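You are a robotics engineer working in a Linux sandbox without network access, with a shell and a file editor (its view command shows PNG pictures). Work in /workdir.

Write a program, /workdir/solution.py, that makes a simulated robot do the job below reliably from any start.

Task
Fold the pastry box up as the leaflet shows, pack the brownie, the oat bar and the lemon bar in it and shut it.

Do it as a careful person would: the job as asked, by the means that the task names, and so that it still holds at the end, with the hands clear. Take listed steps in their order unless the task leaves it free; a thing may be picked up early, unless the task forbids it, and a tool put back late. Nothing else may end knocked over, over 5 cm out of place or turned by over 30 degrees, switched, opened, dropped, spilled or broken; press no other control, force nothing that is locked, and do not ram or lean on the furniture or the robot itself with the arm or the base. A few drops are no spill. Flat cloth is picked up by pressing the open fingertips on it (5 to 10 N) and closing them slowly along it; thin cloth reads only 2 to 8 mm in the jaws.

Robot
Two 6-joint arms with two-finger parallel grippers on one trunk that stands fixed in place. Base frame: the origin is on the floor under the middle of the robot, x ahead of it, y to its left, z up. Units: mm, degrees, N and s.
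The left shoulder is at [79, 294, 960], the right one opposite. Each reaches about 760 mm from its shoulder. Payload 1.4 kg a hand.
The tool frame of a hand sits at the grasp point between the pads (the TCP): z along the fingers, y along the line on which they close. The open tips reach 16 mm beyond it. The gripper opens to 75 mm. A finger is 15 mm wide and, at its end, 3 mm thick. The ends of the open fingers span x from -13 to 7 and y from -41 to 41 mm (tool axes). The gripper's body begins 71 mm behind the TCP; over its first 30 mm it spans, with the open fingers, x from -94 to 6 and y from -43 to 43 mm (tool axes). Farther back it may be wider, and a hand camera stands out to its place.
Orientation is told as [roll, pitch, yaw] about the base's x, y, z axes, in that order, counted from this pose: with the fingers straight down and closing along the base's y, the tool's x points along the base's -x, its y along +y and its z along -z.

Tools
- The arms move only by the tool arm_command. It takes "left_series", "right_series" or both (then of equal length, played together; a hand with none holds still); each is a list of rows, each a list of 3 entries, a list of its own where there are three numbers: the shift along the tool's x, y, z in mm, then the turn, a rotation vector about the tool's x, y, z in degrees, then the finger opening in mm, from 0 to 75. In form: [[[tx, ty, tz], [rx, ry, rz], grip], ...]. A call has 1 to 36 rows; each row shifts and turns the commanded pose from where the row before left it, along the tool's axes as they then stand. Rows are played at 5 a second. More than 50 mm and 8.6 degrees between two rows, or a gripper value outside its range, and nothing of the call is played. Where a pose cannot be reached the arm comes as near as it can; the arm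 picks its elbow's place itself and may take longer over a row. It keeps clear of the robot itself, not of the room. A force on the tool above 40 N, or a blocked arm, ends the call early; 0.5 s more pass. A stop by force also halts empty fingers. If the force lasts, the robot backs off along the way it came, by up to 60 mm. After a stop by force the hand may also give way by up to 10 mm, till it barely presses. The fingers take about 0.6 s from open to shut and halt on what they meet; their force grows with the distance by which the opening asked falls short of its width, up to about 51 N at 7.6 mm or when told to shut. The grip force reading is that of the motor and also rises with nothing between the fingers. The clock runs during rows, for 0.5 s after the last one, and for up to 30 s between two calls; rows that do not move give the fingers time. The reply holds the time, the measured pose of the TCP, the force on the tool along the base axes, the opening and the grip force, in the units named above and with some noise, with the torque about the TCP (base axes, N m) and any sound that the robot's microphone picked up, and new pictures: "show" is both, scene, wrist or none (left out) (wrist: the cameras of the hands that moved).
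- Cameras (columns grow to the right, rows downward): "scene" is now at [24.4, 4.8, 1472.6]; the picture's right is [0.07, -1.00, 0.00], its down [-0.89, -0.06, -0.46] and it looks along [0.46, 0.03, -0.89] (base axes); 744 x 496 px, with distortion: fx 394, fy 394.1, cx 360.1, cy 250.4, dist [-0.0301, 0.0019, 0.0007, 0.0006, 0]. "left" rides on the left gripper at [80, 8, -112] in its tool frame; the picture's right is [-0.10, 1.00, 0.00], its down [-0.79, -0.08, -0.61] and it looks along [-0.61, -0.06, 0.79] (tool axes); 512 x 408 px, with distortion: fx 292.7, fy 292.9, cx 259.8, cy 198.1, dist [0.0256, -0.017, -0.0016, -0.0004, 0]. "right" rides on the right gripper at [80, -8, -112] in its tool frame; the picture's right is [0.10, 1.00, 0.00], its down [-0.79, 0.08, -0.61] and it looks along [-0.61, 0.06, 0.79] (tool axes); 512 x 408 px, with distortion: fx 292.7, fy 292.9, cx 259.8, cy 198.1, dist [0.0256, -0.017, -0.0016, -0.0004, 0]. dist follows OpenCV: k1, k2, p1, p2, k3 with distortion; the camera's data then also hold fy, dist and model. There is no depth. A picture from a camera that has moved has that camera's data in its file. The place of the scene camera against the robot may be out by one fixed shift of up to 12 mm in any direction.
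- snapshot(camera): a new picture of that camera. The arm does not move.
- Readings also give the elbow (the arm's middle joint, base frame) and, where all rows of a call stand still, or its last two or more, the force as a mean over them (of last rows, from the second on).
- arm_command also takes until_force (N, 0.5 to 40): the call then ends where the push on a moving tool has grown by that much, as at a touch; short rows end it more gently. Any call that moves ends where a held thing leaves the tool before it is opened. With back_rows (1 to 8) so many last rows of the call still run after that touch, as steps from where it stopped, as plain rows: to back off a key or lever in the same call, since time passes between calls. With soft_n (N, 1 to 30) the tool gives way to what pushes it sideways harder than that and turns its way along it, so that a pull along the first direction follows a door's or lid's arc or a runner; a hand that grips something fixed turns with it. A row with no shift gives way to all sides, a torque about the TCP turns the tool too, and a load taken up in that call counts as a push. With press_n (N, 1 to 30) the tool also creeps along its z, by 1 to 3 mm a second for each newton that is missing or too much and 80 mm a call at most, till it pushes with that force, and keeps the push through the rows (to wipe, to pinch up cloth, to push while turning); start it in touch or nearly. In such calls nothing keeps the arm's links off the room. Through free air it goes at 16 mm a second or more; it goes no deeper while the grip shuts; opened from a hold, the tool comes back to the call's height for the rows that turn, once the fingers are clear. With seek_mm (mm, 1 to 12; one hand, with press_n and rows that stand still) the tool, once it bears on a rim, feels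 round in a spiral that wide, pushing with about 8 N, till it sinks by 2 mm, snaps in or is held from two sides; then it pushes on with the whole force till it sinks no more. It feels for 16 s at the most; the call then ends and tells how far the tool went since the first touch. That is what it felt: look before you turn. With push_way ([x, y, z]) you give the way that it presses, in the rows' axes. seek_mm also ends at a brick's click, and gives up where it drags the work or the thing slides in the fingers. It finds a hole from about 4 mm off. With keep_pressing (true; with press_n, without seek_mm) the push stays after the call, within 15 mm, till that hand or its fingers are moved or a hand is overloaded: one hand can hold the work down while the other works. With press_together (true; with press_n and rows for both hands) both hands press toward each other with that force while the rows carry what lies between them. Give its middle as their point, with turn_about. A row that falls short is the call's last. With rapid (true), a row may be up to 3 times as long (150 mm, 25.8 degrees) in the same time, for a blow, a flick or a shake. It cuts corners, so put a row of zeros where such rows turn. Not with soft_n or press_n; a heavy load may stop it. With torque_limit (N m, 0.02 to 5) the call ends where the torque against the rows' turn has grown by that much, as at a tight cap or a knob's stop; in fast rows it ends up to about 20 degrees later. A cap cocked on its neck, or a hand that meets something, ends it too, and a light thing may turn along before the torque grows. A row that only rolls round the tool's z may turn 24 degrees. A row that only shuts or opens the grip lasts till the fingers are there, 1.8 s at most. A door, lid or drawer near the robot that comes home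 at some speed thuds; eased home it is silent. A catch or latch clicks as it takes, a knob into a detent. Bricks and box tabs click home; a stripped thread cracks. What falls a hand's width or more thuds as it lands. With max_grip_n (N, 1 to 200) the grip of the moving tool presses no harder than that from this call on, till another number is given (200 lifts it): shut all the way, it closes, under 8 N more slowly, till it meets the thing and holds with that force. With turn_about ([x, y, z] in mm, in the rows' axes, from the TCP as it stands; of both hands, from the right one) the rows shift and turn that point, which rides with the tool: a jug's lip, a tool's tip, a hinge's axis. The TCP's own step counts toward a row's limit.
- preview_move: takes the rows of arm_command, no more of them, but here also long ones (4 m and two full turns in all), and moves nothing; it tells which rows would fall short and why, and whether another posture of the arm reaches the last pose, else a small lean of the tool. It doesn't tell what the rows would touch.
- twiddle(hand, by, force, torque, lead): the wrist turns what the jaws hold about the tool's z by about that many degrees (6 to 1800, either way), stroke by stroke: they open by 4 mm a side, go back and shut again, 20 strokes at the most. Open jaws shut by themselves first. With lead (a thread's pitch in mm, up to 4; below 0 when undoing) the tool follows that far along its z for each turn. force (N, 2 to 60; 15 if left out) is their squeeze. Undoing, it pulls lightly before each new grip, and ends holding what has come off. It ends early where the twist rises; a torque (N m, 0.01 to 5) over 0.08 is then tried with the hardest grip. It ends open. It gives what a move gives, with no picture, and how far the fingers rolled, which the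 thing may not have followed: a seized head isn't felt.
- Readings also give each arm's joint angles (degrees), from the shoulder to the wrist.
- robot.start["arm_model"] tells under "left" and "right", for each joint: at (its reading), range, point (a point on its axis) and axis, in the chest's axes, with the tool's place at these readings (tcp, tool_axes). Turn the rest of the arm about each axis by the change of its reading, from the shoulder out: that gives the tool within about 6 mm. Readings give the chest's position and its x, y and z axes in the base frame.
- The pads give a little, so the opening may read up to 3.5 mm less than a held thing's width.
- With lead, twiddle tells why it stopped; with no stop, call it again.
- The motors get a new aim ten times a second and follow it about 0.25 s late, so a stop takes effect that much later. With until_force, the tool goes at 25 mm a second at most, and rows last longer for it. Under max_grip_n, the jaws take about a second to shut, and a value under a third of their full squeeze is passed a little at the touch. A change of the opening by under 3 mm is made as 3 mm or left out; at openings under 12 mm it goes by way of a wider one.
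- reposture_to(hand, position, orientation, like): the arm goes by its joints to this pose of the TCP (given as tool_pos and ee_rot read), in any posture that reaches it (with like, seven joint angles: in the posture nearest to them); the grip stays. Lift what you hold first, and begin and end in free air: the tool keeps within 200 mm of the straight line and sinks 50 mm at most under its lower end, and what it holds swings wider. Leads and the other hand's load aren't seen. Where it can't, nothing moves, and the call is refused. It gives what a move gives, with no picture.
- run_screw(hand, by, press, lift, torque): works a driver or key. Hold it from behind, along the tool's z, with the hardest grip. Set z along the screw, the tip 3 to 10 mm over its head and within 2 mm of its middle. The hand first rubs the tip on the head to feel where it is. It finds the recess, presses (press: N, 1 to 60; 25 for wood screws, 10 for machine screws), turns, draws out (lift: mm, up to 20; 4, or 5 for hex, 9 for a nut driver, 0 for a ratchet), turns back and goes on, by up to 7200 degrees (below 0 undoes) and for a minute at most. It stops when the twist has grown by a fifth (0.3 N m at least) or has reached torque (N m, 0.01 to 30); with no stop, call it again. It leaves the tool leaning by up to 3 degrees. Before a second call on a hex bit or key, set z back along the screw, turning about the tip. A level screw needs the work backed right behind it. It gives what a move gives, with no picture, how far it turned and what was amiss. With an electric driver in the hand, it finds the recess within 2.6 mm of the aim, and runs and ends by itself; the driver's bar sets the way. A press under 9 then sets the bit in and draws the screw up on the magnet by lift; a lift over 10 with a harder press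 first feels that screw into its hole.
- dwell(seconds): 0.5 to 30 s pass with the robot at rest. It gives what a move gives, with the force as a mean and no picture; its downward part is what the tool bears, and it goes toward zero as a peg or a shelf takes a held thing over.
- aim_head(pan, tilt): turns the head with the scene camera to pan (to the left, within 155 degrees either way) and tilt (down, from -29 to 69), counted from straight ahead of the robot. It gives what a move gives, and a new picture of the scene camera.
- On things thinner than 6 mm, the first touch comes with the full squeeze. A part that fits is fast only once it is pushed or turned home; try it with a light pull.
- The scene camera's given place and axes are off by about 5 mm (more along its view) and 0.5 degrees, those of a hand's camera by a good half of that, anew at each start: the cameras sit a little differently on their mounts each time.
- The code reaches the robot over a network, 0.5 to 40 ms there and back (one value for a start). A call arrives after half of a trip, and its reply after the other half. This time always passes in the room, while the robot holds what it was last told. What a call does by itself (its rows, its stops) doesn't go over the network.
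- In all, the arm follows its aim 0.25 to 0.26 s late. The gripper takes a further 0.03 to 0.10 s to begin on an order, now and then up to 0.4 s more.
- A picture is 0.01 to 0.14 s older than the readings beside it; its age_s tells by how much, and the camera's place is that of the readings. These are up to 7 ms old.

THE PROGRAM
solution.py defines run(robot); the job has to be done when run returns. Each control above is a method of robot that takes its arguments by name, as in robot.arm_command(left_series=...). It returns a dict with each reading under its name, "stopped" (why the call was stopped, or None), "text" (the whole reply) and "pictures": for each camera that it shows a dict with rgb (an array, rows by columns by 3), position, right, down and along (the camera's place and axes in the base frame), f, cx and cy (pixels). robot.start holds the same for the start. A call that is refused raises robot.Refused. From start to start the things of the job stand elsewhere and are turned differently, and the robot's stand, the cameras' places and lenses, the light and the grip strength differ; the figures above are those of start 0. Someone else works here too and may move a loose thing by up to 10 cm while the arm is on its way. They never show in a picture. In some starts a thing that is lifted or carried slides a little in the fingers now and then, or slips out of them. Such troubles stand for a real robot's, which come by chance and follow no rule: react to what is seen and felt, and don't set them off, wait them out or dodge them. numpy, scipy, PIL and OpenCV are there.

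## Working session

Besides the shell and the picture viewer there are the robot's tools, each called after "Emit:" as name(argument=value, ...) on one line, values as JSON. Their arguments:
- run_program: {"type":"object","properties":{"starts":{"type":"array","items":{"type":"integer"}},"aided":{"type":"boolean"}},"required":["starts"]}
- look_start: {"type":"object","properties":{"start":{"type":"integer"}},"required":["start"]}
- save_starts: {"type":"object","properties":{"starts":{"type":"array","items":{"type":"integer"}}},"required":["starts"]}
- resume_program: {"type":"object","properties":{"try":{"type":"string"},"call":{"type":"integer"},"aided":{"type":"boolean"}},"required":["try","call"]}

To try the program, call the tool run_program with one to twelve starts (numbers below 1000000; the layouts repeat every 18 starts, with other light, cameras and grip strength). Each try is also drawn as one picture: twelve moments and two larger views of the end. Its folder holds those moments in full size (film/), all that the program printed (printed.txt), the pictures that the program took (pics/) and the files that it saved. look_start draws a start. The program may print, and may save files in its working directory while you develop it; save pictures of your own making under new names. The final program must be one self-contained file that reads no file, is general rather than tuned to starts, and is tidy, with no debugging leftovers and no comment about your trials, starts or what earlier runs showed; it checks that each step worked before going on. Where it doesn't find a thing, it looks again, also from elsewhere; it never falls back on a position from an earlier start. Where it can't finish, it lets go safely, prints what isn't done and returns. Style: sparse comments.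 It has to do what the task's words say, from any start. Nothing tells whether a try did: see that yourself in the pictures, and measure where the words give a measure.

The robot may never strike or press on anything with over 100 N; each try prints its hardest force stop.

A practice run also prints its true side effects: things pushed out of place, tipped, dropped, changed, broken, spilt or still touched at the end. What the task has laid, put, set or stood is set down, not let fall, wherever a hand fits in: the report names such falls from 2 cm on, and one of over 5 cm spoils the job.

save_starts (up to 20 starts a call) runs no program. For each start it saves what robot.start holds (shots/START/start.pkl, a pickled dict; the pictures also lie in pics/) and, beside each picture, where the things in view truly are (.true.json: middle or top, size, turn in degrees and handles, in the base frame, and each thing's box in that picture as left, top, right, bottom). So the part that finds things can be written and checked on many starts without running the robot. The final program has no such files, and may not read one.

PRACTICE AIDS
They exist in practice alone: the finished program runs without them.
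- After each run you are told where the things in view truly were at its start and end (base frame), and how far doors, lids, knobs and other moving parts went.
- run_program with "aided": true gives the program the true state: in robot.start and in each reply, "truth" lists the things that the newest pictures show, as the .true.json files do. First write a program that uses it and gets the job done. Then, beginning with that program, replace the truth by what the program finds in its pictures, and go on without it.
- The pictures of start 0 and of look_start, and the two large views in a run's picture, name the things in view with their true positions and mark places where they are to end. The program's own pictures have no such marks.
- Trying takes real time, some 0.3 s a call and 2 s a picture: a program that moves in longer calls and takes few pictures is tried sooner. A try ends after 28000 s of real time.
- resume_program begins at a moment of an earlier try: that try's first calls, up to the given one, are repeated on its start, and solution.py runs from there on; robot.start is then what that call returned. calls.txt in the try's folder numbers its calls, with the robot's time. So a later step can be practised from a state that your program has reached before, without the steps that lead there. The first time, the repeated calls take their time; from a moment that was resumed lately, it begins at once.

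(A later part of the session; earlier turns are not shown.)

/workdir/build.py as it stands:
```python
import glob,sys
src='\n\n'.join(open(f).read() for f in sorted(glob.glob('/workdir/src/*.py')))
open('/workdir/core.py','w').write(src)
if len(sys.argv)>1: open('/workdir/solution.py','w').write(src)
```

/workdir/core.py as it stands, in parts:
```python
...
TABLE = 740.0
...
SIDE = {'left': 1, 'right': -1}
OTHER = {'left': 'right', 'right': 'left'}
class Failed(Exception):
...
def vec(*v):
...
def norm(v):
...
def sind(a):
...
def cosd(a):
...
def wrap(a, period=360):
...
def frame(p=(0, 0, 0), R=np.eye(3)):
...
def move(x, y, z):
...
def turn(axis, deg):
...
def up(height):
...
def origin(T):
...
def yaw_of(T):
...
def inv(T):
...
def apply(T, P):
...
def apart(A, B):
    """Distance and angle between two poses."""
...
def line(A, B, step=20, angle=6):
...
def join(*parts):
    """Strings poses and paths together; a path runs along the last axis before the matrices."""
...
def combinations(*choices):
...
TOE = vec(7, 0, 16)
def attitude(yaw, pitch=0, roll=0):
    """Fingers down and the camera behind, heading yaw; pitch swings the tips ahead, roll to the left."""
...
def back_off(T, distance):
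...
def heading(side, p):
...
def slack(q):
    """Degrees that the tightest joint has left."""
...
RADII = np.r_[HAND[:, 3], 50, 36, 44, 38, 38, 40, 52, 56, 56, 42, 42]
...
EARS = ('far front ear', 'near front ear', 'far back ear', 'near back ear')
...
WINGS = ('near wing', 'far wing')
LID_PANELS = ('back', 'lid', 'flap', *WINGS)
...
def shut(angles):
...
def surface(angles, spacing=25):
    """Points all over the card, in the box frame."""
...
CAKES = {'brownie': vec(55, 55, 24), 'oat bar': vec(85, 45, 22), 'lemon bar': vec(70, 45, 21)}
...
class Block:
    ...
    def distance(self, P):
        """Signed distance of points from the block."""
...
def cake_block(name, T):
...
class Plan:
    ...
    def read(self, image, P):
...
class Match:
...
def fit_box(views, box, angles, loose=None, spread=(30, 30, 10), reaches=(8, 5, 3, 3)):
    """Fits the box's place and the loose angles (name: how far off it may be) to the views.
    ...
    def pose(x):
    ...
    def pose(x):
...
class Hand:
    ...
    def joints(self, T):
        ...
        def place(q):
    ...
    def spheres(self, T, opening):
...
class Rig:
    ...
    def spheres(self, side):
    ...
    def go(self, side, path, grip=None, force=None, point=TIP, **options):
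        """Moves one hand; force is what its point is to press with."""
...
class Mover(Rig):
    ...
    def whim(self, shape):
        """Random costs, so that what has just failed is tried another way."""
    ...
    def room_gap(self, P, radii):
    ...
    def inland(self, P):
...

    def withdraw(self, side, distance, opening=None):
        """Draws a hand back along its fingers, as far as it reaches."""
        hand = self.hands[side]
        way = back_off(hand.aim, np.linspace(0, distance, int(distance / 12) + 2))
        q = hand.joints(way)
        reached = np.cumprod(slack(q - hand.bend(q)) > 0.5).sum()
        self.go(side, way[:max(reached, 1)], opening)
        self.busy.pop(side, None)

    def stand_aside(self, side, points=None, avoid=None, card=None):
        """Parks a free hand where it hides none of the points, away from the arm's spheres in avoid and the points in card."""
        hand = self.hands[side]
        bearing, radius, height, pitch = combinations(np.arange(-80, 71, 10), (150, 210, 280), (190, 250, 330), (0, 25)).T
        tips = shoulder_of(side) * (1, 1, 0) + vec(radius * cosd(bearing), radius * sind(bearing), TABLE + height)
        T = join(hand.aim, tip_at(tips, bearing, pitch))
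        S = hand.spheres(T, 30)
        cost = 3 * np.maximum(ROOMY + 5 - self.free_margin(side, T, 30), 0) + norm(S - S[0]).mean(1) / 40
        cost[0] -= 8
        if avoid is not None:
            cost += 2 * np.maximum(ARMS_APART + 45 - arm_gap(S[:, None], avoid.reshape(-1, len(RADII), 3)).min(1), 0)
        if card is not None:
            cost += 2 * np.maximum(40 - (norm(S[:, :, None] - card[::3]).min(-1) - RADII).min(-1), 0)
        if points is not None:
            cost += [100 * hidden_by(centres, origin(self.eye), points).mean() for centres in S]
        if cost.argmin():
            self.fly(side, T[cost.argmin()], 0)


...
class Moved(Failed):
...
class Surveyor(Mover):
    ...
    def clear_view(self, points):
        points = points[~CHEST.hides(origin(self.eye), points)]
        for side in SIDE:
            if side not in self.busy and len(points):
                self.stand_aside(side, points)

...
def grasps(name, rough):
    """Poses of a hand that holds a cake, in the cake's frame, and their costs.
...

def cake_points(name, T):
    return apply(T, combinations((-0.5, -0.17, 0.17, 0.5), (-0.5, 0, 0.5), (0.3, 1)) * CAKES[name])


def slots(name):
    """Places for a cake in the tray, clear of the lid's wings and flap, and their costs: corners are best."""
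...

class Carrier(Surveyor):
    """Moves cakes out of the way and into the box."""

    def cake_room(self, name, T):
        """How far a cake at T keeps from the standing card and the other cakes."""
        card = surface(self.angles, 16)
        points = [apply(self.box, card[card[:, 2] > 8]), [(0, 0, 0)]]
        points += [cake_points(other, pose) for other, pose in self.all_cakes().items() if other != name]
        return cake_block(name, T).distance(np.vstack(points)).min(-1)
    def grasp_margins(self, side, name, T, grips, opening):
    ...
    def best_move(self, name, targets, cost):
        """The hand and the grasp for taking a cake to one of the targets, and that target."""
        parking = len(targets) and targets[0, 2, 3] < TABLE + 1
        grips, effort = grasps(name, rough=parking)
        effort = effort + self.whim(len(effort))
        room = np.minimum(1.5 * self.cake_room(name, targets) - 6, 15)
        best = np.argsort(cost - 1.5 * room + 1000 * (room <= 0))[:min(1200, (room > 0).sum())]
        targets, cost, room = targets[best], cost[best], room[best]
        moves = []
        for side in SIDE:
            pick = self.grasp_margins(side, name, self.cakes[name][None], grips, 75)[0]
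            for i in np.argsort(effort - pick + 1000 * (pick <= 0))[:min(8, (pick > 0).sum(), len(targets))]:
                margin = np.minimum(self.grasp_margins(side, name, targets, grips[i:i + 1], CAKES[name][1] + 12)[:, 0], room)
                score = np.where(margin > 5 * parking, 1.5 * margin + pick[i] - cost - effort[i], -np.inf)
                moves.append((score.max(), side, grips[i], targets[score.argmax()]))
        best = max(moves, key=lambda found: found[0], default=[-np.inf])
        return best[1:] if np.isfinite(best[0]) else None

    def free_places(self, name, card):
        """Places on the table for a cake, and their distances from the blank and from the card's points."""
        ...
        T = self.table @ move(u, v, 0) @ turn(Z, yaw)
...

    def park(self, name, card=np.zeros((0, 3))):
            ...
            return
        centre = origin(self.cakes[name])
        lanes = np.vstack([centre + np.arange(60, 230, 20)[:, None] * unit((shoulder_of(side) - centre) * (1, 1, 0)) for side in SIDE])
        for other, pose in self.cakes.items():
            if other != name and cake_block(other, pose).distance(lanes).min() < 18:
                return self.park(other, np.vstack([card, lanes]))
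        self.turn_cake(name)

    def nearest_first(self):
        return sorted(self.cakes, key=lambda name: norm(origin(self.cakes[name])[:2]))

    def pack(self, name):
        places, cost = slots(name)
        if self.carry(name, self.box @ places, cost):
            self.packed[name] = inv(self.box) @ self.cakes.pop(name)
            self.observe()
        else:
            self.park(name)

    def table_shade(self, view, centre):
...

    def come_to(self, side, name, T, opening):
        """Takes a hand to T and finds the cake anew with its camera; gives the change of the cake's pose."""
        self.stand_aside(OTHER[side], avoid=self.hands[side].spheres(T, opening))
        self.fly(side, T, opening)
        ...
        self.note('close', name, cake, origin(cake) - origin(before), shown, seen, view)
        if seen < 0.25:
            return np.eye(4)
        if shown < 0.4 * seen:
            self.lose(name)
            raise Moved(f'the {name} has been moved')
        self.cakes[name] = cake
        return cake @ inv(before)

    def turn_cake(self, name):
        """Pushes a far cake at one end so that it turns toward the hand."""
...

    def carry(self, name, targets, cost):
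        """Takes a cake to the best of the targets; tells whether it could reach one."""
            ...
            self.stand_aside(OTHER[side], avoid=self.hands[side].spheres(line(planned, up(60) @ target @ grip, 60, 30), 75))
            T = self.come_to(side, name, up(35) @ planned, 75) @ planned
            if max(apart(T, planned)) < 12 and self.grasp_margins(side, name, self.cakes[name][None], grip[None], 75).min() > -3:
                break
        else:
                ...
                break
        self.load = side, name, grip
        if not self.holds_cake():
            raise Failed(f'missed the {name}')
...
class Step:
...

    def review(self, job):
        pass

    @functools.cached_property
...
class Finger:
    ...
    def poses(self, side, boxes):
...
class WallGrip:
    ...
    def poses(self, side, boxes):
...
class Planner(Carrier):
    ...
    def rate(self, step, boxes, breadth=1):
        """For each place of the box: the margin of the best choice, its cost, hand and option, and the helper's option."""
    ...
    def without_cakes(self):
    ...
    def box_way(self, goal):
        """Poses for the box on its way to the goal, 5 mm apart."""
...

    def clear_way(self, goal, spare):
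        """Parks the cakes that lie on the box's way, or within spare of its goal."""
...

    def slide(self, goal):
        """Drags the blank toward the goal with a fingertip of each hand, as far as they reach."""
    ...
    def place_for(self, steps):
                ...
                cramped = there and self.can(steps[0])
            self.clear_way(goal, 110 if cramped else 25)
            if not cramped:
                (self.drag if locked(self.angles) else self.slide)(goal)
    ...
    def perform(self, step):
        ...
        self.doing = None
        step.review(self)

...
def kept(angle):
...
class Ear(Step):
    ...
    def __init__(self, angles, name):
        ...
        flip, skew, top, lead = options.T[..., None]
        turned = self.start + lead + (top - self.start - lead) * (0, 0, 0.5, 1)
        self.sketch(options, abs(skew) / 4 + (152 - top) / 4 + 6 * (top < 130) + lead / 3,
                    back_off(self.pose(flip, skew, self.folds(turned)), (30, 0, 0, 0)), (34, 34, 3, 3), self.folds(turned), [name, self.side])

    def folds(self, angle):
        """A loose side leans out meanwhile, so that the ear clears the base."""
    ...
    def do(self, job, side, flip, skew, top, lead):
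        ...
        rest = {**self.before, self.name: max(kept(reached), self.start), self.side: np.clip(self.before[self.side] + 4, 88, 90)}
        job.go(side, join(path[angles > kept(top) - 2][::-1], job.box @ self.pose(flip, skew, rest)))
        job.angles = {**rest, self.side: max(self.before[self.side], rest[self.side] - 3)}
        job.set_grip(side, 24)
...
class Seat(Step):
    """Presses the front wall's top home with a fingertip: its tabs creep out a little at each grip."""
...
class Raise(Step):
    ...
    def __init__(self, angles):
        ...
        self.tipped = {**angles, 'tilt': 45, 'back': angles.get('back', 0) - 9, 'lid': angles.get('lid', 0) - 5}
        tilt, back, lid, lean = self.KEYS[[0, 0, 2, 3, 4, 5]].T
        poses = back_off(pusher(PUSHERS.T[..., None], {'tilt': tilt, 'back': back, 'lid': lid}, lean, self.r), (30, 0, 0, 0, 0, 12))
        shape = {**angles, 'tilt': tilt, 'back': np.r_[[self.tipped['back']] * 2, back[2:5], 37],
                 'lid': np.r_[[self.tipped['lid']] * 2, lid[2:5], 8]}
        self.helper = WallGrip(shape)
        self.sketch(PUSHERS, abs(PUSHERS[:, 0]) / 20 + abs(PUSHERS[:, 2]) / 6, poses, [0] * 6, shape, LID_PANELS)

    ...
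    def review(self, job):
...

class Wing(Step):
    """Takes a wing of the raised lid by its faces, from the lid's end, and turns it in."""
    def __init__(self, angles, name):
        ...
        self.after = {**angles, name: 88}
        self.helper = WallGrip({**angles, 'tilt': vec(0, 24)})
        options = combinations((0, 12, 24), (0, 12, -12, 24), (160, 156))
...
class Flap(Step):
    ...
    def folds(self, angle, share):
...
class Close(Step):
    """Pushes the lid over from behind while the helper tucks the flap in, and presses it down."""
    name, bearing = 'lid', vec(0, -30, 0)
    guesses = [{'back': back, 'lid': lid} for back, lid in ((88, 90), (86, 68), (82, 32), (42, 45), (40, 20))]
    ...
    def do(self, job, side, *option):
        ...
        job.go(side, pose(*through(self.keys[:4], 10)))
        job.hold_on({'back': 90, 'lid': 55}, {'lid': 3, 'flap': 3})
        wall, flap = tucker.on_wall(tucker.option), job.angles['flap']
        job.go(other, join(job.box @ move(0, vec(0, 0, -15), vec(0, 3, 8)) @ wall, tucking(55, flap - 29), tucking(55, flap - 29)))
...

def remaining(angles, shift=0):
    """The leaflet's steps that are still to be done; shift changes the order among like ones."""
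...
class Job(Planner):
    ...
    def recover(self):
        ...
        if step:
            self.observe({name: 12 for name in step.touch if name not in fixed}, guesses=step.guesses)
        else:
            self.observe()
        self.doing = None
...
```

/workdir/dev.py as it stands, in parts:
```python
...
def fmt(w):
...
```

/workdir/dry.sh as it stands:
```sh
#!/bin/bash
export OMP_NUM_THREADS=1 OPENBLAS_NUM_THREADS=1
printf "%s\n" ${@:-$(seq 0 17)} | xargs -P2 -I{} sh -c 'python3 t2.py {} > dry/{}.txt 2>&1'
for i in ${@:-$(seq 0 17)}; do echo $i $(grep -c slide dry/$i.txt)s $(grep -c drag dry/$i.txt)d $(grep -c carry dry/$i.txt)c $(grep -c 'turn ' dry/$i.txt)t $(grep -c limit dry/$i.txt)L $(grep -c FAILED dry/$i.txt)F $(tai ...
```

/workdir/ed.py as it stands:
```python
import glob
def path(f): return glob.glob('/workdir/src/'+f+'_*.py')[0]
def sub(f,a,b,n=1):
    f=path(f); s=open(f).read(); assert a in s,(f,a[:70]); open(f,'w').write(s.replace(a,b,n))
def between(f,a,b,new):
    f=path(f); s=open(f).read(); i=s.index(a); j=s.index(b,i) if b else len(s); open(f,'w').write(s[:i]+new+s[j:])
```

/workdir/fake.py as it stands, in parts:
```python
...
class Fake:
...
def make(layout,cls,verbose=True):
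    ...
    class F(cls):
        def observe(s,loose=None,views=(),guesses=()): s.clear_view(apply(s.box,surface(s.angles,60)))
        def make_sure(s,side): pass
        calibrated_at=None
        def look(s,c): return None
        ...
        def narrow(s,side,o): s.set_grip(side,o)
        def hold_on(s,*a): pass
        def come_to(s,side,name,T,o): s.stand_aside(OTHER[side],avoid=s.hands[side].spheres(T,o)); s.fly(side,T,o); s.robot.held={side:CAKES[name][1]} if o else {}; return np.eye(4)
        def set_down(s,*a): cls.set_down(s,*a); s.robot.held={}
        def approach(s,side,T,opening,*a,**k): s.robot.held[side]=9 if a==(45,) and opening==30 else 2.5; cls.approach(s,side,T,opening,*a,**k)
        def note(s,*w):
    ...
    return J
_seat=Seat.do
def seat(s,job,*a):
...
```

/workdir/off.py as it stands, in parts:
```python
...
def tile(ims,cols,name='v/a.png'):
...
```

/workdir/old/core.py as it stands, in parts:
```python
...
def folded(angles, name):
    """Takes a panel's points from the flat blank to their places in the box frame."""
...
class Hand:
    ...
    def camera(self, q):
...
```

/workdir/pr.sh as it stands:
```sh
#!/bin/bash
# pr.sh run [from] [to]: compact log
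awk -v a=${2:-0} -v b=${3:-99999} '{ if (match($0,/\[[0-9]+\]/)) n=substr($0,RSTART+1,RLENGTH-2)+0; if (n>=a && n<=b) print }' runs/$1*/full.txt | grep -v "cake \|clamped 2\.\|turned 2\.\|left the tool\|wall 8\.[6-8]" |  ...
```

View /workdir/v/a.png

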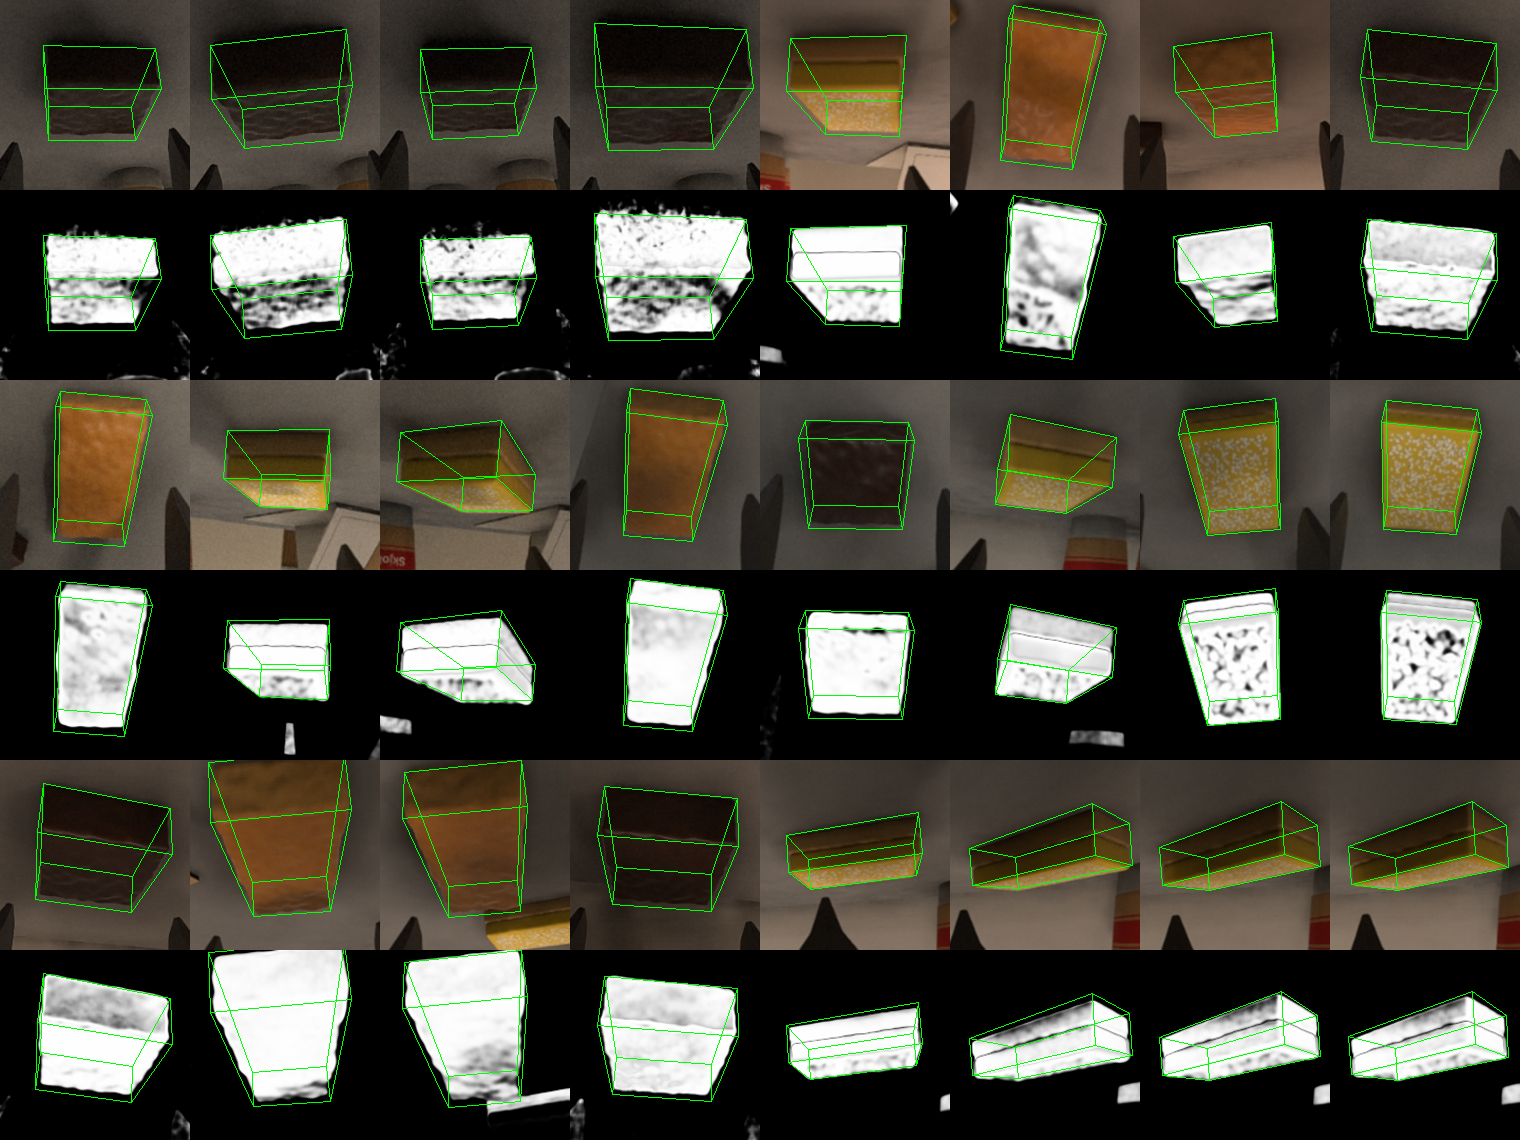

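```bash
cd /workdir && cat > e1.py <<'E'
from ed import *
# rake
between('h',"    def turn_cake(self, name):","    def carry(",'''    def rake(self, name):
        """Sweeps a cake that no hand can take to a better place."""
        grips, effort = grasps(name, True)
        card, choices = apply(self.box, surface(self.angles, 16)), []

        def room(cakes):
            gaps = self.cake_room(name, cakes), cake_block(name, cakes).distance(card).min(-1)
            return np.min([*gaps, self.room_gap(origin(cakes)[..., None, :] + 20 * Z, 40), self.inland(origin(cakes)) - 45], 0)

        for side in SIDE:
            paths, cakes, cost = sweeps(side, name, self.cakes[name])
            margin = self.margin(side, join(up(30) @ paths[:, :1], paths[:, ::3]), 0, self.box, self.angles, [name]).min(1)
            margin = np.minimum(margin, room(cakes[:, 5::5]).min(1) - min(10, room(self.cakes[name]) - 4)).clip(None, 10)
            for i in np.flatnonzero(margin > 1):
                then = max((self.grasp_margins(hand, name, cakes[i, -1:], grips, 75) - effort / 2).max() for hand in SIDE)
                choices.append((margin[i] + then - cost[i], side, paths[i], cakes[i, -1]))
        if not choices:
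            raise Failed(f'cannot reach the {name}')
        score, side, path, cake = choices[np.argmax([choice[0] for choice in choices] - self.whim(len(choices)))]
        self.note('rake', name, side, self.cakes[name], cake, score)
        before = origin(self.cakes[name])
        self.come_to(side, name, up(30) @ path[0], 0)
        shift = origin(self.cakes[name]) - before
        if norm(shift) < 14:
            path, self.busy[side] = frame(shift) @ path, None
            self.go(side, join(up(vec(20, 12, 6, 2)) @ path[0], path, path[-1]))
            self.cakes[name] = cake
            self.go(side, up(vec(0, 2, 10, 20, 35)) @ path[-1] @ move(vec(-4, -8, -10, -10, -10), 0, 0))
            del self.busy[side]
            self.lose(name)
            self.seek_cakes()

''')
sub('h',"class Carrier(Surveyor):",'''def sweeps(side, name, cake):
    """Strokes with the flat of the shut fingers, where the cake goes once it lies flush with them, and their costs."""
    way, swivel, beyond, bend, length = combinations((1, -1), (-10, 5, 20, 32), (15, 25, 35), (0, 15, 30), (50, 85, 120)).T[..., None]
    yaw = heading(side, origin(cake)) + way * (swivel + bend * np.linspace(0, 1, 16))
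    along, ahead = vec(cosd(yaw), sind(yaw), 0), vec(-way * sind(yaw), way * cosd(yaw), 0)
    turned = turn(Z, yaw - yaw[:, :1] + wrap(yaw[:, :1] - yaw_of(cake), 90) + yaw_of(cake))
    now, flush = (abs(ahead[:, :1] @ axes[..., :3, :3]) @ CAKES[name][:, None] / 2 for axes in (cake, turned[:, 0]))
    steps = (cosd(22) * ahead - sind(22) * along) * length[..., None] / 15
    tips = origin(cake) + beyond[..., None] * along[:, :1] - (now + 9) * ahead[:, :1] + np.cumsum(steps, 1) - steps[:, :1]
    paths = frame(tips + 7 * Z) @ attitude(yaw, 65) @ turn(Z, 90 * way) @ frame(-TOE)
    return paths, frame(tips - (beyond[..., None] - 4) * along + flush * ahead) @ turned, (length / 40 + abs(beyond - 27) / 4)[:, 0]


def footprint(P):
    """Points taken down onto the table and thinned out."""
    return np.unique((P.reshape(-1, 3) * (1, 1, 0) / 10).round(), axis=0) * 10 + TABLE * Z


class Carrier(Surveyor):''')
sub('h',"        self.turn_cake(name)","        self.rake(name)")
between('h',"    def come_to(","        self.stand_aside",'''    def come_to(self, side, name, T, opening):
        """Takes a hand to T and finds the cake anew with its camera."""
''')
sub('h',"""        if seen < 0.25:
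            return np.eye(4)
        if shown < 0.4 * seen:
            self.lose(name)
            raise Moved(f'the {name} has been moved')
        self.cakes[name] = cake
        return cake @ inv(before)
""","""        if seen > 0.25:
            self.cakes[name] = cake
            if shown < 0.4 * seen:
                self.lose(name)
                raise Moved(f'the {name} has been moved')
""")
sub('h',"""            T = self.come_to(side, name, up(35) @ planned, 75) @ planned
""","""            self.come_to(side, name, up(35) @ planned, 75)
            T = self.cakes[name] @ grip
""")
# parking
between('h',"    def free_places(","        centre = origin(self.cakes[name])\n        lanes",'''    def free_places(self, name, reserved):
        """Other places on the table for a cake, and their distances from the box and from the reserved points."""
        u, v, yaw = combinations(range(-480, 500, 24), range(55, 420, 24), range(0, 180, 30)).T
        T, now = self.table @ move(u, v, 0) @ turn(Z, yaw), self.cakes[name]
        other = (norm(origin(T) - origin(now)) > 25) | (abs(wrap(yaw_of(T) - yaw_of(now), 90)) > 20)
        T = T[other & (norm(origin(T) - (150, 0, TABLE)) < 620) & (self.room_gap(origin(T)[:, None] + 20 * Z, 0) > 50)]
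        taken = footprint(np.vstack([reserved, apply(self.box, surface(self.angles))]))
        gap = np.concatenate([cake_block(name, part).distance(taken).min(-1) for part in np.array_split(T, 10)])
        T, gap = T[gap > 26], gap[gap > 26]
        return join(T, T @ turn(Z, 180)), np.tile(gap, 2)

    def park(self, name, reserved=np.zeros((0, 3)), onward=None):
        """Sets a cake down clear of the reserved points, where it is easy to take up and on to one of the onward places."""
        T, gap = self.free_places(name, reserved)
        grips, effort = (a[1::2] for a in grasps(name, False))
        handy = []
        for side in SIDE:
            margins = self.grasp_margins(side, name, T[:len(T) // 2], grips, 75)
            if onward is not None:
                margins = np.minimum(margins, self.grasp_margins(side, name, onward, grips, CAKES[name][1] + 12).max(0, initial=-60))
            handy.append((margins - effort).max(1))
        cost = norm(origin(T) - origin(self.cakes[name])) / 25 - np.minimum(gap, 110 if len(reserved) else 50) / 4
        cost -= np.tile(np.max(handy, 0).clip(-60), 2) * (0.5 if onward is None else 2)
        if self.carry(name, T, cost):
            return
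''')
sub('h',"np.vstack([card, lanes])","np.vstack([reserved, lanes])")
sub('h',"""        places, cost = slots(name)
        if self.carry(name, self.box @ places, cost):""","""        places, cost = slots(name)
        places = self.box @ places
        if self.carry(name, places, cost):""")
sub('h',"            self.park(name)\n","            self.park(name, onward=places[self.cake_room(name, places) > 4])\n")
between('i',"    def clear_way(","    def slide(",'''    def elbow_room(self, step, box):
        """Points that the arms come low over when they do a step with the box there."""
        with self.without_cakes():
            _, _, (side,), (option,), (hold,) = self.rate(step, box[None], 3)
        S = self.hands[side].spheres(box @ step.poses[option], step.openings)
        if step.helper:
            S = np.vstack([S, self.hands[OTHER[side]].spheres(step.helper.poses(OTHER[side], box[None])[0, hold], step.helper.opening)])
        rims = S[..., None, :] + RADII[:, None, None] * vec((1, -1, 0, 0), (0, 0, 1, -1), 0)
        return footprint(rims[S[..., 2] - RADII < TABLE + 40])

    def clear_way(self, goal, reserved, cramped):
        """Parks the cakes that lie on the box's way and, if it is cramped, at the reserved points."""
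        def in_way(name):
            block = cake_block(name, self.cakes[name])
            gaps = block.distance(way * (1, 1, 0) + TABLE * Z).min(-1)
            return gaps[0] < 18 or gaps.min() < min(14, gaps[-1] - 3) or cramped and block.distance(reserved).min(initial=99) < 15

        with self.without_cakes():
            way = apply(self.box_way(goal)[::-4], surface(self.angles, 36))
        for _ in range(8):
            name = next(filter(in_way, self.nearest_first()), None)
            if name is None:
                return
            self.park(name, np.vstack([reserved, footprint(way)]))

''')
sub('i',"            self.clear_way(goal, 110 if cramped else 25)\n","            goal = self.box if cramped else goal\n            self.clear_way(goal, self.elbow_room(steps[0], goal), cramped)\n")
# reach
between('f',"    def withdraw(","    def stand_aside",'''    def within_reach(self, side, way):
        """A path as far as the hand can follow it."""
        q = self.hands[side].joints(way)
        return way[:max(np.cumprod(slack(q - self.hands[side].bend(q)) > 0.5).sum(), 1)]

    def withdraw(self, side, distance):
        """Draws a hand back along its fingers."""
        self.go(side, self.within_reach(side, back_off(self.hands[side].aim, np.linspace(0, distance, int(distance / 12) + 2))))
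        self.busy.pop(side, None)

''')
sub('j',"""        job.go(side, join(path[angles > kept(top) - 2][::-1], job.box @ self.pose(flip, skew, rest)))
""","""        back = path[angles > kept(top) - 2][::-1]
        job.go(side, job.within_reach(side, join(back, line(back[-1], job.box @ self.pose(flip, skew, rest), 2, 2))))
""")
sub('j',"(top - self.start - lead) * (0, 0, 0.5, 1)","(top - self.start - lead) * (0, 0, 0.3, 0.65, 1)")
sub('j',"(30, 0, 0, 0)), (34, 34, 3, 3), self.folds(turned)","(30, 0, 0, 0, 0)), (34, 34, 3, 3, 3), self.folds(turned)")
sub('k',"""        tilt, back, lid, lean = self.KEYS[[0, 0, 2, 3, 4, 5]].T
""","""        tilt, back, lid, lean = np.insert(self.KEYS, 2, self.KEYS[1:3].mean(0), 0)[[0, 0, 2, 3, 4, 5, 6]].T
""")
sub('k',"(30, 0, 0, 0, 0, 12))","(30, 0, 0, 0, 0, 0, 12))")
sub('k',"back[2:5], 37]","back[2:6], 37]")
sub('k',"lid[2:5], 8]","lid[2:6], 8]")
sub('k',"poses, [0] * 6, shape, LID_PANELS)","poses, [0] * 7, shape, LID_PANELS)")
sub('k',"'tilt': vec(0, 24)}","'tilt': vec(0, 24, 12)}")
E
python3 e1.py && python3 build.py && grep -n "withdraw(.*,.*,.*)" src/* | head; 
python3 - <<'E'
s=open('/workdir/fake.py').read()
s=s.replace("""; s.robot.held={side:CAKES[name][1]} if o else {}; return np.eye(4)""","""; s.robot.held={side:CAKES[name][1]} if o else {}
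        def lose(s,name): pass
        def seek_cakes(s): pass""")
s=s.replace("_seat=Seat.do","Hand.leaning=lambda s,T,force,point: T+0*frame(force)\n_seat=Seat.do")
open('/workdir/fake.py','w').write(s)
E
sed -i "s/grep -c 'turn '/grep -c 'rake '/" dry.sh
cat > t9.py <<'E'
from fake import *
for lay,name in ((13,'brownie'),(12,'lemon bar'),(4,'lemon bar'),(11,'lemon bar'),(11,'oat bar'),(9,'lemon bar')):
    J=make(lay,Job); t=time.time(); print(lay,name)
    for k in range(3):
        try:
            J.rake(name)
        except Failed as e: print('  F',e); break
        T,gap=J.free_places(name,np.zeros((0,3))); m=J.best_move(name,T,0*gap)
        print('   can carry',m is not None,'%.0fs'%(time.time()-t))
        if m: break
E
python3 t9.py
```

```text
src/f_rig.py:355:    def withdraw(self, side, distance):
13 brownie
  rake brownie right (712.0 -9.0 0 y-95.0) (681.2 -68.2 0 y-85.9) 13.6
   can carry True 0s
12 lemon bar
  rake lemon bar left (710.0 -9.0 0 y127.0) (680.9 -15.4 0 y149.6) 8.8
   can carry True 1s
4 lemon bar
  rake lemon bar left (698.0 66.0 0 y-113.0) (655.6 62.8 0 y-130.1) -2.2
   can carry True 1s
11 lemon bar
  F cannot reach the lemon bar
11 oat bar
  rake oat bar right (645.0 -12.0 0 y-67.0) (632.3 -46.9 0 y-68.8) 9.5
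   can carry True 0s
9 lemon bar
  F cannot reach the lemon bar
```

```bash
cd /workdir && cat > t9.py <<'E'
from fake import *
for lay,name in ((11,'lemon bar'),(9,'lemon bar')):
    J=make(lay,Job); print(lay,{k:fmt(v) for k,v in J.cakes.items()},fmt(J.box))
    card=apply(J.box,surface({},16))
    for side in SIDE:
        paths,cakes,cost=sweeps(side,name,J.cakes[name])
        P=join(up(30)@paths[:,:1],paths[:,::3])
        m=J.margin(side,P,0,J.box,J.angles,[name]).min(1)
        with J.without_cakes(): m2=J.margin(side,P,0,J.box,J.angles,[name]).min(1)
        c=cakes[:,5::5]
        g=[J.cake_room(name,c).min(1),cake_block(name,c).distance(card).min(-1).min(1),J.room_gap(origin(c)[...,None,:]+20*Z,40).min(1)]
        print(side,m.max(),(m>1).sum(),(m2>1).sum(),[((m2>1)&(x>11)).sum() for x in g])
E
python3 t9.py
```

```text
11 {'brownie': '(556.0 -71.0 0 y-90.0)', 'oat bar': '(645.0 -12.0 0 y-67.0)', 'lemon bar': '(715.0 154.0 0 y72.0)'} (326.0 161.0 0 y47.0)
left -6.527751837921905 0 21 [np.int64(21), np.int64(21), np.int64(6)]
right -199.01541041225596 0 0 [np.int64(0), np.int64(0), np.int64(0)]
9 {'brownie': '(555.0 -131.0 0 y-48.0)', 'oat bar': '(572.0 9.0 0 y-74.0)', 'lemon bar': '(681.0 84.0 0 y59.0)'} (325.0 56.0 0 y44.0)
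left -25.78222553415797 0 52 [np.int64(52), np.int64(52), np.int64(10)]
right -10.351492342705349 0 32 [np.int64(31), np.int64(32), np.int64(28)]
```

```bash
cd /workdir && cat > e1.py <<'E'
from ed import *
between('h',"        centre = origin(self.cakes[name])\n        lanes","    def nearest_first",'''        centre, order = origin(self.cakes[name]), self.nearest_first()
        for fan in (0, 45):
            bearing, swivel, distance = combinations([heading(side, centre) for side in SIDE], np.linspace(-fan, fan, 11), range(60, 250, 20)).T
            lanes = centre - vec(distance * cosd(bearing + swivel), distance * sind(bearing + swivel), 0)
            for other in order[:order.index(name)]:
                if cake_block(other, self.cakes[other]).distance(lanes).min() < 18:
                    return self.park(other, np.vstack([reserved, lanes]))
            if self.rake(name):
                return
        raise Failed(f'cannot reach the {name}')

''')
sub('h','''        """Sweeps a cake that no hand can take to a better place."""''','''        """Sweeps a cake that no hand can take to a better place; tells whether there was a way to."""''')
sub('h',"""        if not choices:
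            raise Failed(f'cannot reach the {name}')
""","""        if not choices:
            return False
""")
sub('h',"""            self.lose(name)
            self.seek_cakes()
""","""            self.lose(name)
            self.seek_cakes()
        return True
""")
E
python3 e1.py && python3 build.py && cat > solution.py <<'E'
import sys; sys.path.insert(0,'/workdir')
from dev import *
def run(robot): go(robot,'090_start27/ck0630',3)
E
(./dry.sh > dry/all.txt 2>&1 &) ; sleep 1; echo started
```

```text
started
```

Emit:
resume_program(try="090_start27", call=630, aided=true)

```text
start 27: the program ran to its end; ended at 1682 s after 83 calls; force stops 0; side effects: bake box roll is still touched; bake box lid is still touched; picture: runs/092_start27/film.png
truly, at the start (base frame, mm): pastry box middle [325.0, 56.0, 741.0], turned 44.0 degrees; brownie middle [555.0, -131.0, 752.0], turned -48.0 degrees; pastry box inside top [324.0, 57.0, 743.0], turned 44.0 degrees; oat bar middle [572.0, 9.0, 751.0], turned -74.0 degrees; lemon bar middle [681.0, 84.0, 750.0], turned 59.0 degrees; pastry box left front ear middle [325.0, -115.0, 741.0], turned to -0.0 degrees (shut 90.0, open 0.0); pastry box left side middle [239.0, -27.0, 741.0], turned to -0.0 degrees (shut 90.0, open 0.0); pastry box front wall middle [411.0, -33.0, 741.0], turned to -0.0 degrees (shut 90.0, open 0.0); pastry box wall top middle [433.0, -55.0, 741.0], turned to -0.0 degrees (shut 90.0, open 0.0); pastry box inner wall middle [454.0, -77.0, 741.0], turned to -0.0 degrees (shut 90.0, open 0.0); pastry box back wall middle [238.0, 145.0, 741.0], turned to -0.0 degrees (shut 90.0, open 0.0); pastry box right back ear middle [325.0, 227.0, 741.0], turned to 0.0 degrees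 (shut 90.0, open 0.0); pastry box right side middle [410.0, 139.0, 741.0], turned to 0.0 degrees (shut 90.0, open 0.0); pastry box lid middle [155.0, 231.0, 741.0], turned to 0.0 degrees (shut 90.0, open 0.0); pastry box right lid wing middle [231.0, 309.0, 741.0], turned to 0.0 degrees (shut 90.0, open 0.0); pastry box right front ear middle [496.0, 51.0, 741.0], turned to -0.0 degrees (shut 90.0, open 0.0)
truly, at the end (base frame, mm): pastry box middle [410.0, -82.0, 767.0], turned 26.0 degrees; brownie middle [368.0, -63.0, 791.0], turned 115.0 degrees; pastry box inside top [410.0, -81.0, 769.0], turned 26.0 degrees; oat bar middle [392.0, -133.0, 770.0], turned 27.0 degrees; lemon bar middle [447.0, -46.0, 784.0], turned 21.0 degrees; pastry box lid middle [409.0, -80.0, 897.0], turned to 39.2 degrees (shut 90.0, open 0.0); pastry box wall top middle [456.0, -176.0, 795.0], turned to 88.8 degrees (shut 90.0, open 0.0); pastry box left front ear middle [397.0, -197.0, 769.0], turned to 90.3 degrees (shut 90.0, open 0.0); pastry box front wall middle [454.0, -172.0, 768.0], turned to 90.5 degrees (shut 90.0, open 0.0); pastry box inner wall middle [451.0, -166.0, 770.0], turned to 90.4 degrees (shut 90.0, open 0.0); pastry box lid flap middle [449.0, -160.0, 931.0], turned to 87.4 degrees (shut 90.0, open 0.0); pastry box right lid wing middle [498.0, -54.0, 882.0], turned to 79.3 degrees (shut 90.0, open 0.0); pastry box left side middle [331.0, -129.0, 794.0], turned to 89.1 degrees (shut 90.0, open 0.0); pastry box back wall middle [373.0, -6.0, 819.0], turned to 90.8 degrees (shut 90.0, open 0.0); pastry box right back ear middle [433.0, 15.0, 817.0], turned to 98.7 degrees (shut 90.0, open 0.0); pastry box right side middle [496.0, -49.0, 794.0], turned to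 89.1 degrees (shut 90.0, open 0.0)
truly, parts that move: pastry box left front ear turns from 90 (shut) to 0 (open) degrees: -0 at the start, -0 to 90.3 on the way, 90.3 at the end; pastry box left side turns from 90 (shut) to 0 (open) degrees: -0 at the start, -0 to 89.2 on the way, 89.1 at the end; pastry box front wall turns from 90 (shut) to 0 (open) degrees: -0 at the start, -0 to 90.5 on the way, 90.5 at the end; pastry box wall top turns from 90 (shut) to 0 (open) degrees: -0 at the start, -0 to 89.3 on the way, 88.8 at the end; pastry box inner wall turns from 90 (shut) to 0 (open) degrees: -0 at the start, -0 to 90.4 on the way, 90.4 at the end; pastry box back wall turns from 90 (shut) to 0 (open) degrees: -0 at the start, -0 to 90.8 on the way, 90.8 at the end; pastry box right back ear turns from 90 (shut) to 0 (open) degrees: 0 at the start, 0 to 98.7 on the way, 98.7 at the end; pastry box right side turns from 90 (shut) to 0 (open) degrees: 0 at the start, 0 to 89.8 on the way, 89.1 at the end
```

```bash
cd /workdir && ./pr.sh 092 | head -70; ls runs/092_start27/ runs/092_start27/film
```

```text
[630] rake lemon bar right (686.9 81.7 0 y59.3) (665.7 95.5 0 y21.3) 9.7
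[632] close lemon bar (681.9 80.2 0 y57.4) [-5. -1.5 0. ] 0.6 0.7 true [681. 84.] 59.0
[637] carry lemon bar left (677.8 108.1 0 y42.9) (612.4 37.1 0 y-42.6) [-9.3 -3.2 5. ] 50.0
[639] close lemon bar (674.9 112.6 0 y41.6) [-2.9 4.5 0. ] 0.9 1.0 true [673. 112.] 42.0
[641] gripped 40.3 3.3
[644] lowered 40.0
[646] carry lemon bar left (612.4 37.1 0 y-42.6) (453.1 -52.1 3 y10.4) [0.5 0. 4.5] 33.0
[649] close lemon bar (608.2 23.6 0 y-70.1) [ -4.2 -13.5 0. ] 0.9 1.0 true [607. 27.] -70.0
[649] carry lemon bar left (608.2 23.6 0 y-70.1) (612.4 37.1 0 y-42.6) [3.3 0. 4.5] 41.0
[651] close lemon bar (609.5 25.4 0 y-70.1) [1.2 1.8 0. ] 0.9 1.0 true [607. 27.] -70.0
[653] gripped 40.0 2.7
[656] lowered 40.0
[658] carry lemon bar left (612.4 37.1 0 y-42.6) (453.1 -52.1 3 y10.4) [0.5 0. 4.5] 33.0
[660] close lemon bar (610.4 38.3 0 y-42.9) [-2. 1.2 0. ] 0.9 1.0 true [610. 42.] -42.0
[664] gripped 39.7 3.2
[667] lowered 39.7
[672] obs 466/524 err [-1. -0.2 0.4]
[672] Close lid left [-40. -1. 0.] 25.0
[680] hold on 1.0 0.1 {lid=55.0 flap=86.6} 62 329
[680] TROUBLE the box gave way
[688] obs 479/540 back 41>40 (40) lid 6>16 (17) flap 87>87 (87) near wing 84>84 (82) far wing 84>83 (80) err [-0.3 -1.1 -0.8]
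[688] Close lid left [ 0. -1. 0.] 12.6
[696] hold on 0.6 0.0 {lid=55.0 flap=87.4} 31 344
[696] TROUBLE the box gave way
[704] obs 487/545 back 40>38 (39) lid 16>19 (18) flap 87>88 (87) near wing 84>85 (81) far wing 83>83 (80) err [ 0.2 -1.2 -0.4]
[704] gone lemon bar (438.8 -43.6 3 y21.2) 0.6 1.0
[704] Close lid left [ 0. -1. 0.] 10.2
[712] hold on 1.6 0.0 {lid=55.0 flap=87.9} 36 350
[712] TROUBLE the box gave way
GAVE UP enough
final {'front': 90, 'top': 89, 'inner': 90, 'back': 91, 'lid': 39, 'flap': 87, 'near side': 89, 'near front ear': 90, 'near back ear': 94, 'near wing': 80, 'far side': 89
runs/092_start27/:
calls.txt
ck0630.pkl
ck0637.pkl
ck0646.pkl
ck0658.pkl
ck0672.pkl
ck0688.pkl
ck0704.pkl
close_0632.pkl
close_0639.pkl
close_0649.pkl
close_0651.pkl
close_0660.pkl
film
film.png
full.txt
log.pkl
obs_0672.pkl
obs_0688.pkl
obs_0704.pkl
pics
printed.txt
solution.py

runs/092_start27/film:
00_1485s.png
01_1485s.png
02_1507s.png
03_1589s.png
04_1589s.png
05_1609s.png
06_1620s.png
07_1643s.png
08_1655s.png
09_1663s.png
10_1682s.png
11_1682s.png
```

View /workdir/runs/092_start27/film.png

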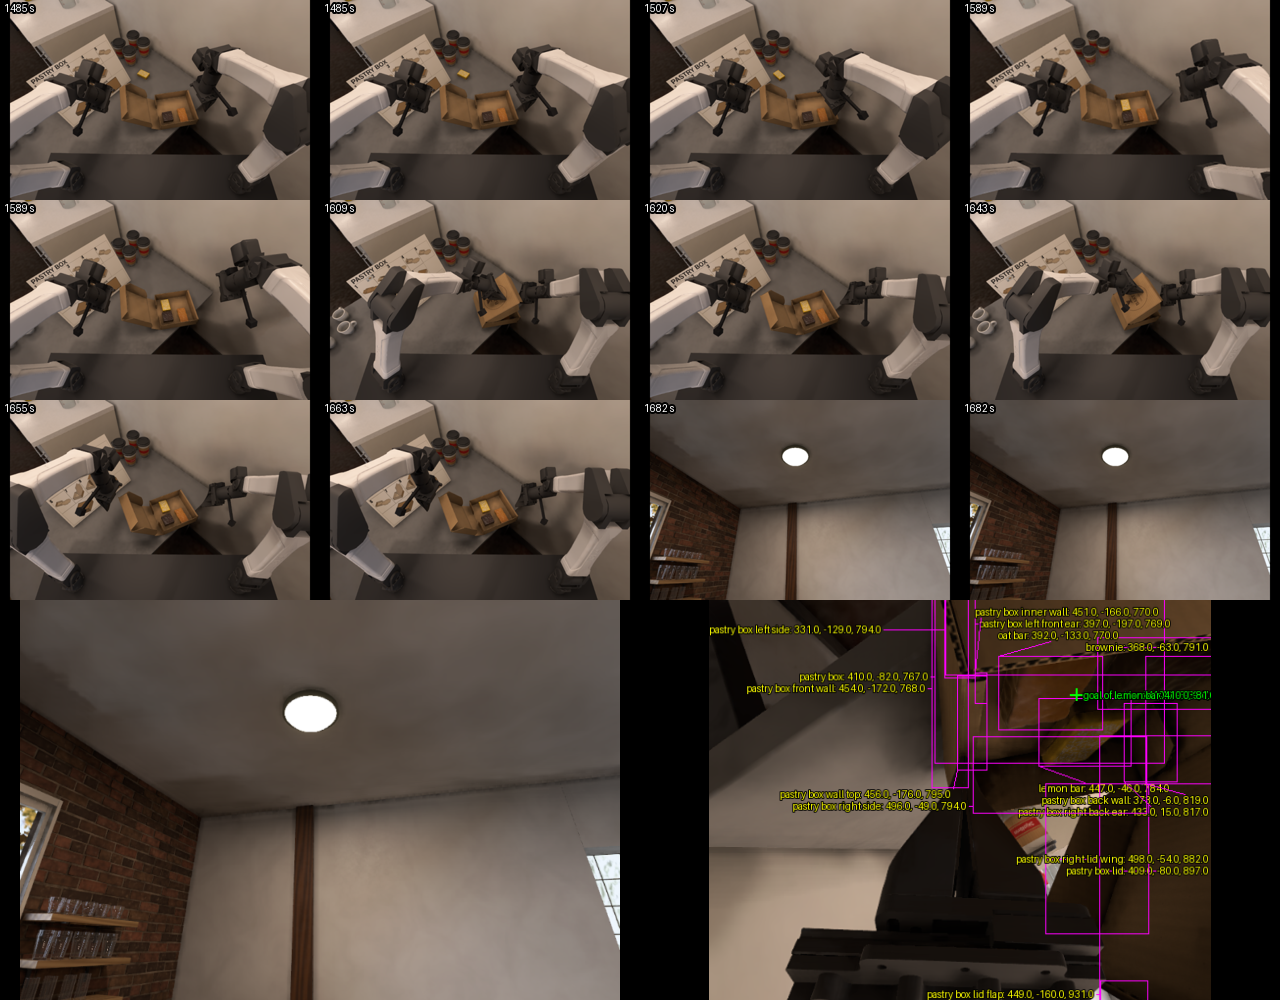

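```bash
cd /workdir && cat > e1.py <<'E'
from ed import *
between('g',"    def hold_on(","    def make_sure",'''    def has_come_to(self, changes, loose):
        """In the middle of a step: whether the box is as it should be by now."""
        box, angles, agree, expected = fit_box([self.look('scene')], self.box, {**self.angles, **changes}, loose, (4, 4, 1), (12, 8, 5, 3, 3))
        self.note('hold on', *apart(box, self.box), {n: angles[n] for n in loose}, agree, expected)
        return expected < 80 or agree > 0.35 * expected and apart(box, self.box)[0] < 12

''')
sub('k',"""        job.hold_on({'back': 90, 'lid': 55}, {'lid': 3, 'flap': 3})
""","""        self.jammed = not job.has_come_to({'back': 90, 'lid': 55}, {'lid': 3, 'flap': 3})
        if self.jammed:
            raise Failed('the lid is jammed')
""")
sub('k',"""    name, bearing = 'lid', vec(0, -30, 0)""","""    name, bearing, jammed = 'lid', vec(0, -30, 0), False""")
between('k',"""    def review(self, job):
        if not shut""","def remaining",'''    def review(self, angles):
        if self.jammed:
            angles.update(dict.fromkeys(WINGS, 69))
        return shut(angles)


''')
between('k',"""    def review(self, job):
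        if job.angles['back'] < 20""","class Wing",'''    def review(self, angles):
        if angles['back'] < 20 and angles['lid'] > 14:
            angles.update(dict.fromkeys(EARS[2:], 79))
        return angles['back'] >= 20


''')
sub('i','''    def review(self, job):
        pass
''','''    def review(self, angles):
        """Whether the angles that were seen afterwards will do; marks what was in the way as not yet folded."""
        return True
''')
sub('i',"        step.review(self)","        if not step.review(self.angles):\n            raise Failed(f'the {step.name} did not stay')")
sub('l',"guesses=step.guesses)\n","guesses=step.guesses)\n            step.review(self.angles)\n")
sub('h',"def cake_points(",'''def squared(grip):
    """A grasp once the jaws have turned the cake square between them."""
    T = turn(Z, -wrap(yaw_of(grip), 90)) @ grip
    return T @ move(0, -(origin(T) * T[..., :3, 1]).sum(-1), 0)


def cake_points(''')
sub('h',"targets, grips[i:i + 1], CAKES","targets, squared(grips[i:i + 1]), CAKES")
sub('h',"self.load = side, name, grip\n","self.load = side, name, squared(grip)\n")
E
python3 e1.py && python3 build.py && sed -i 's/def hold_on(s,\*a): pass/def has_come_to(s,*a): return True/' fake.py && cat > solution.py <<'E'
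import sys; sys.path.insert(0,'/workdir')
from dev import *
def run(robot): go(robot,'092_start27/ck0672',3)
E
cat dry/all.txt; tail -qn1 dry/{0,1,2,3,4,5,6,7,8,9}.txt
```

```text
time 161 calls 614 rows 5522
time 175 calls 543 rows 4916
time 158 calls 589 rows 5615
time 99 calls 562 rows 5164
  place 3 10 7.1 0 (322.3 69.5 0 y24.4)
  Ear near back ear left [  1.   0. 110.   0.] 23.1
time 163 calls 622 rows 5760
time 89 calls 519 rows 4489
time 196 calls 579 rows 5162
time 14 calls 27 rows 252
```

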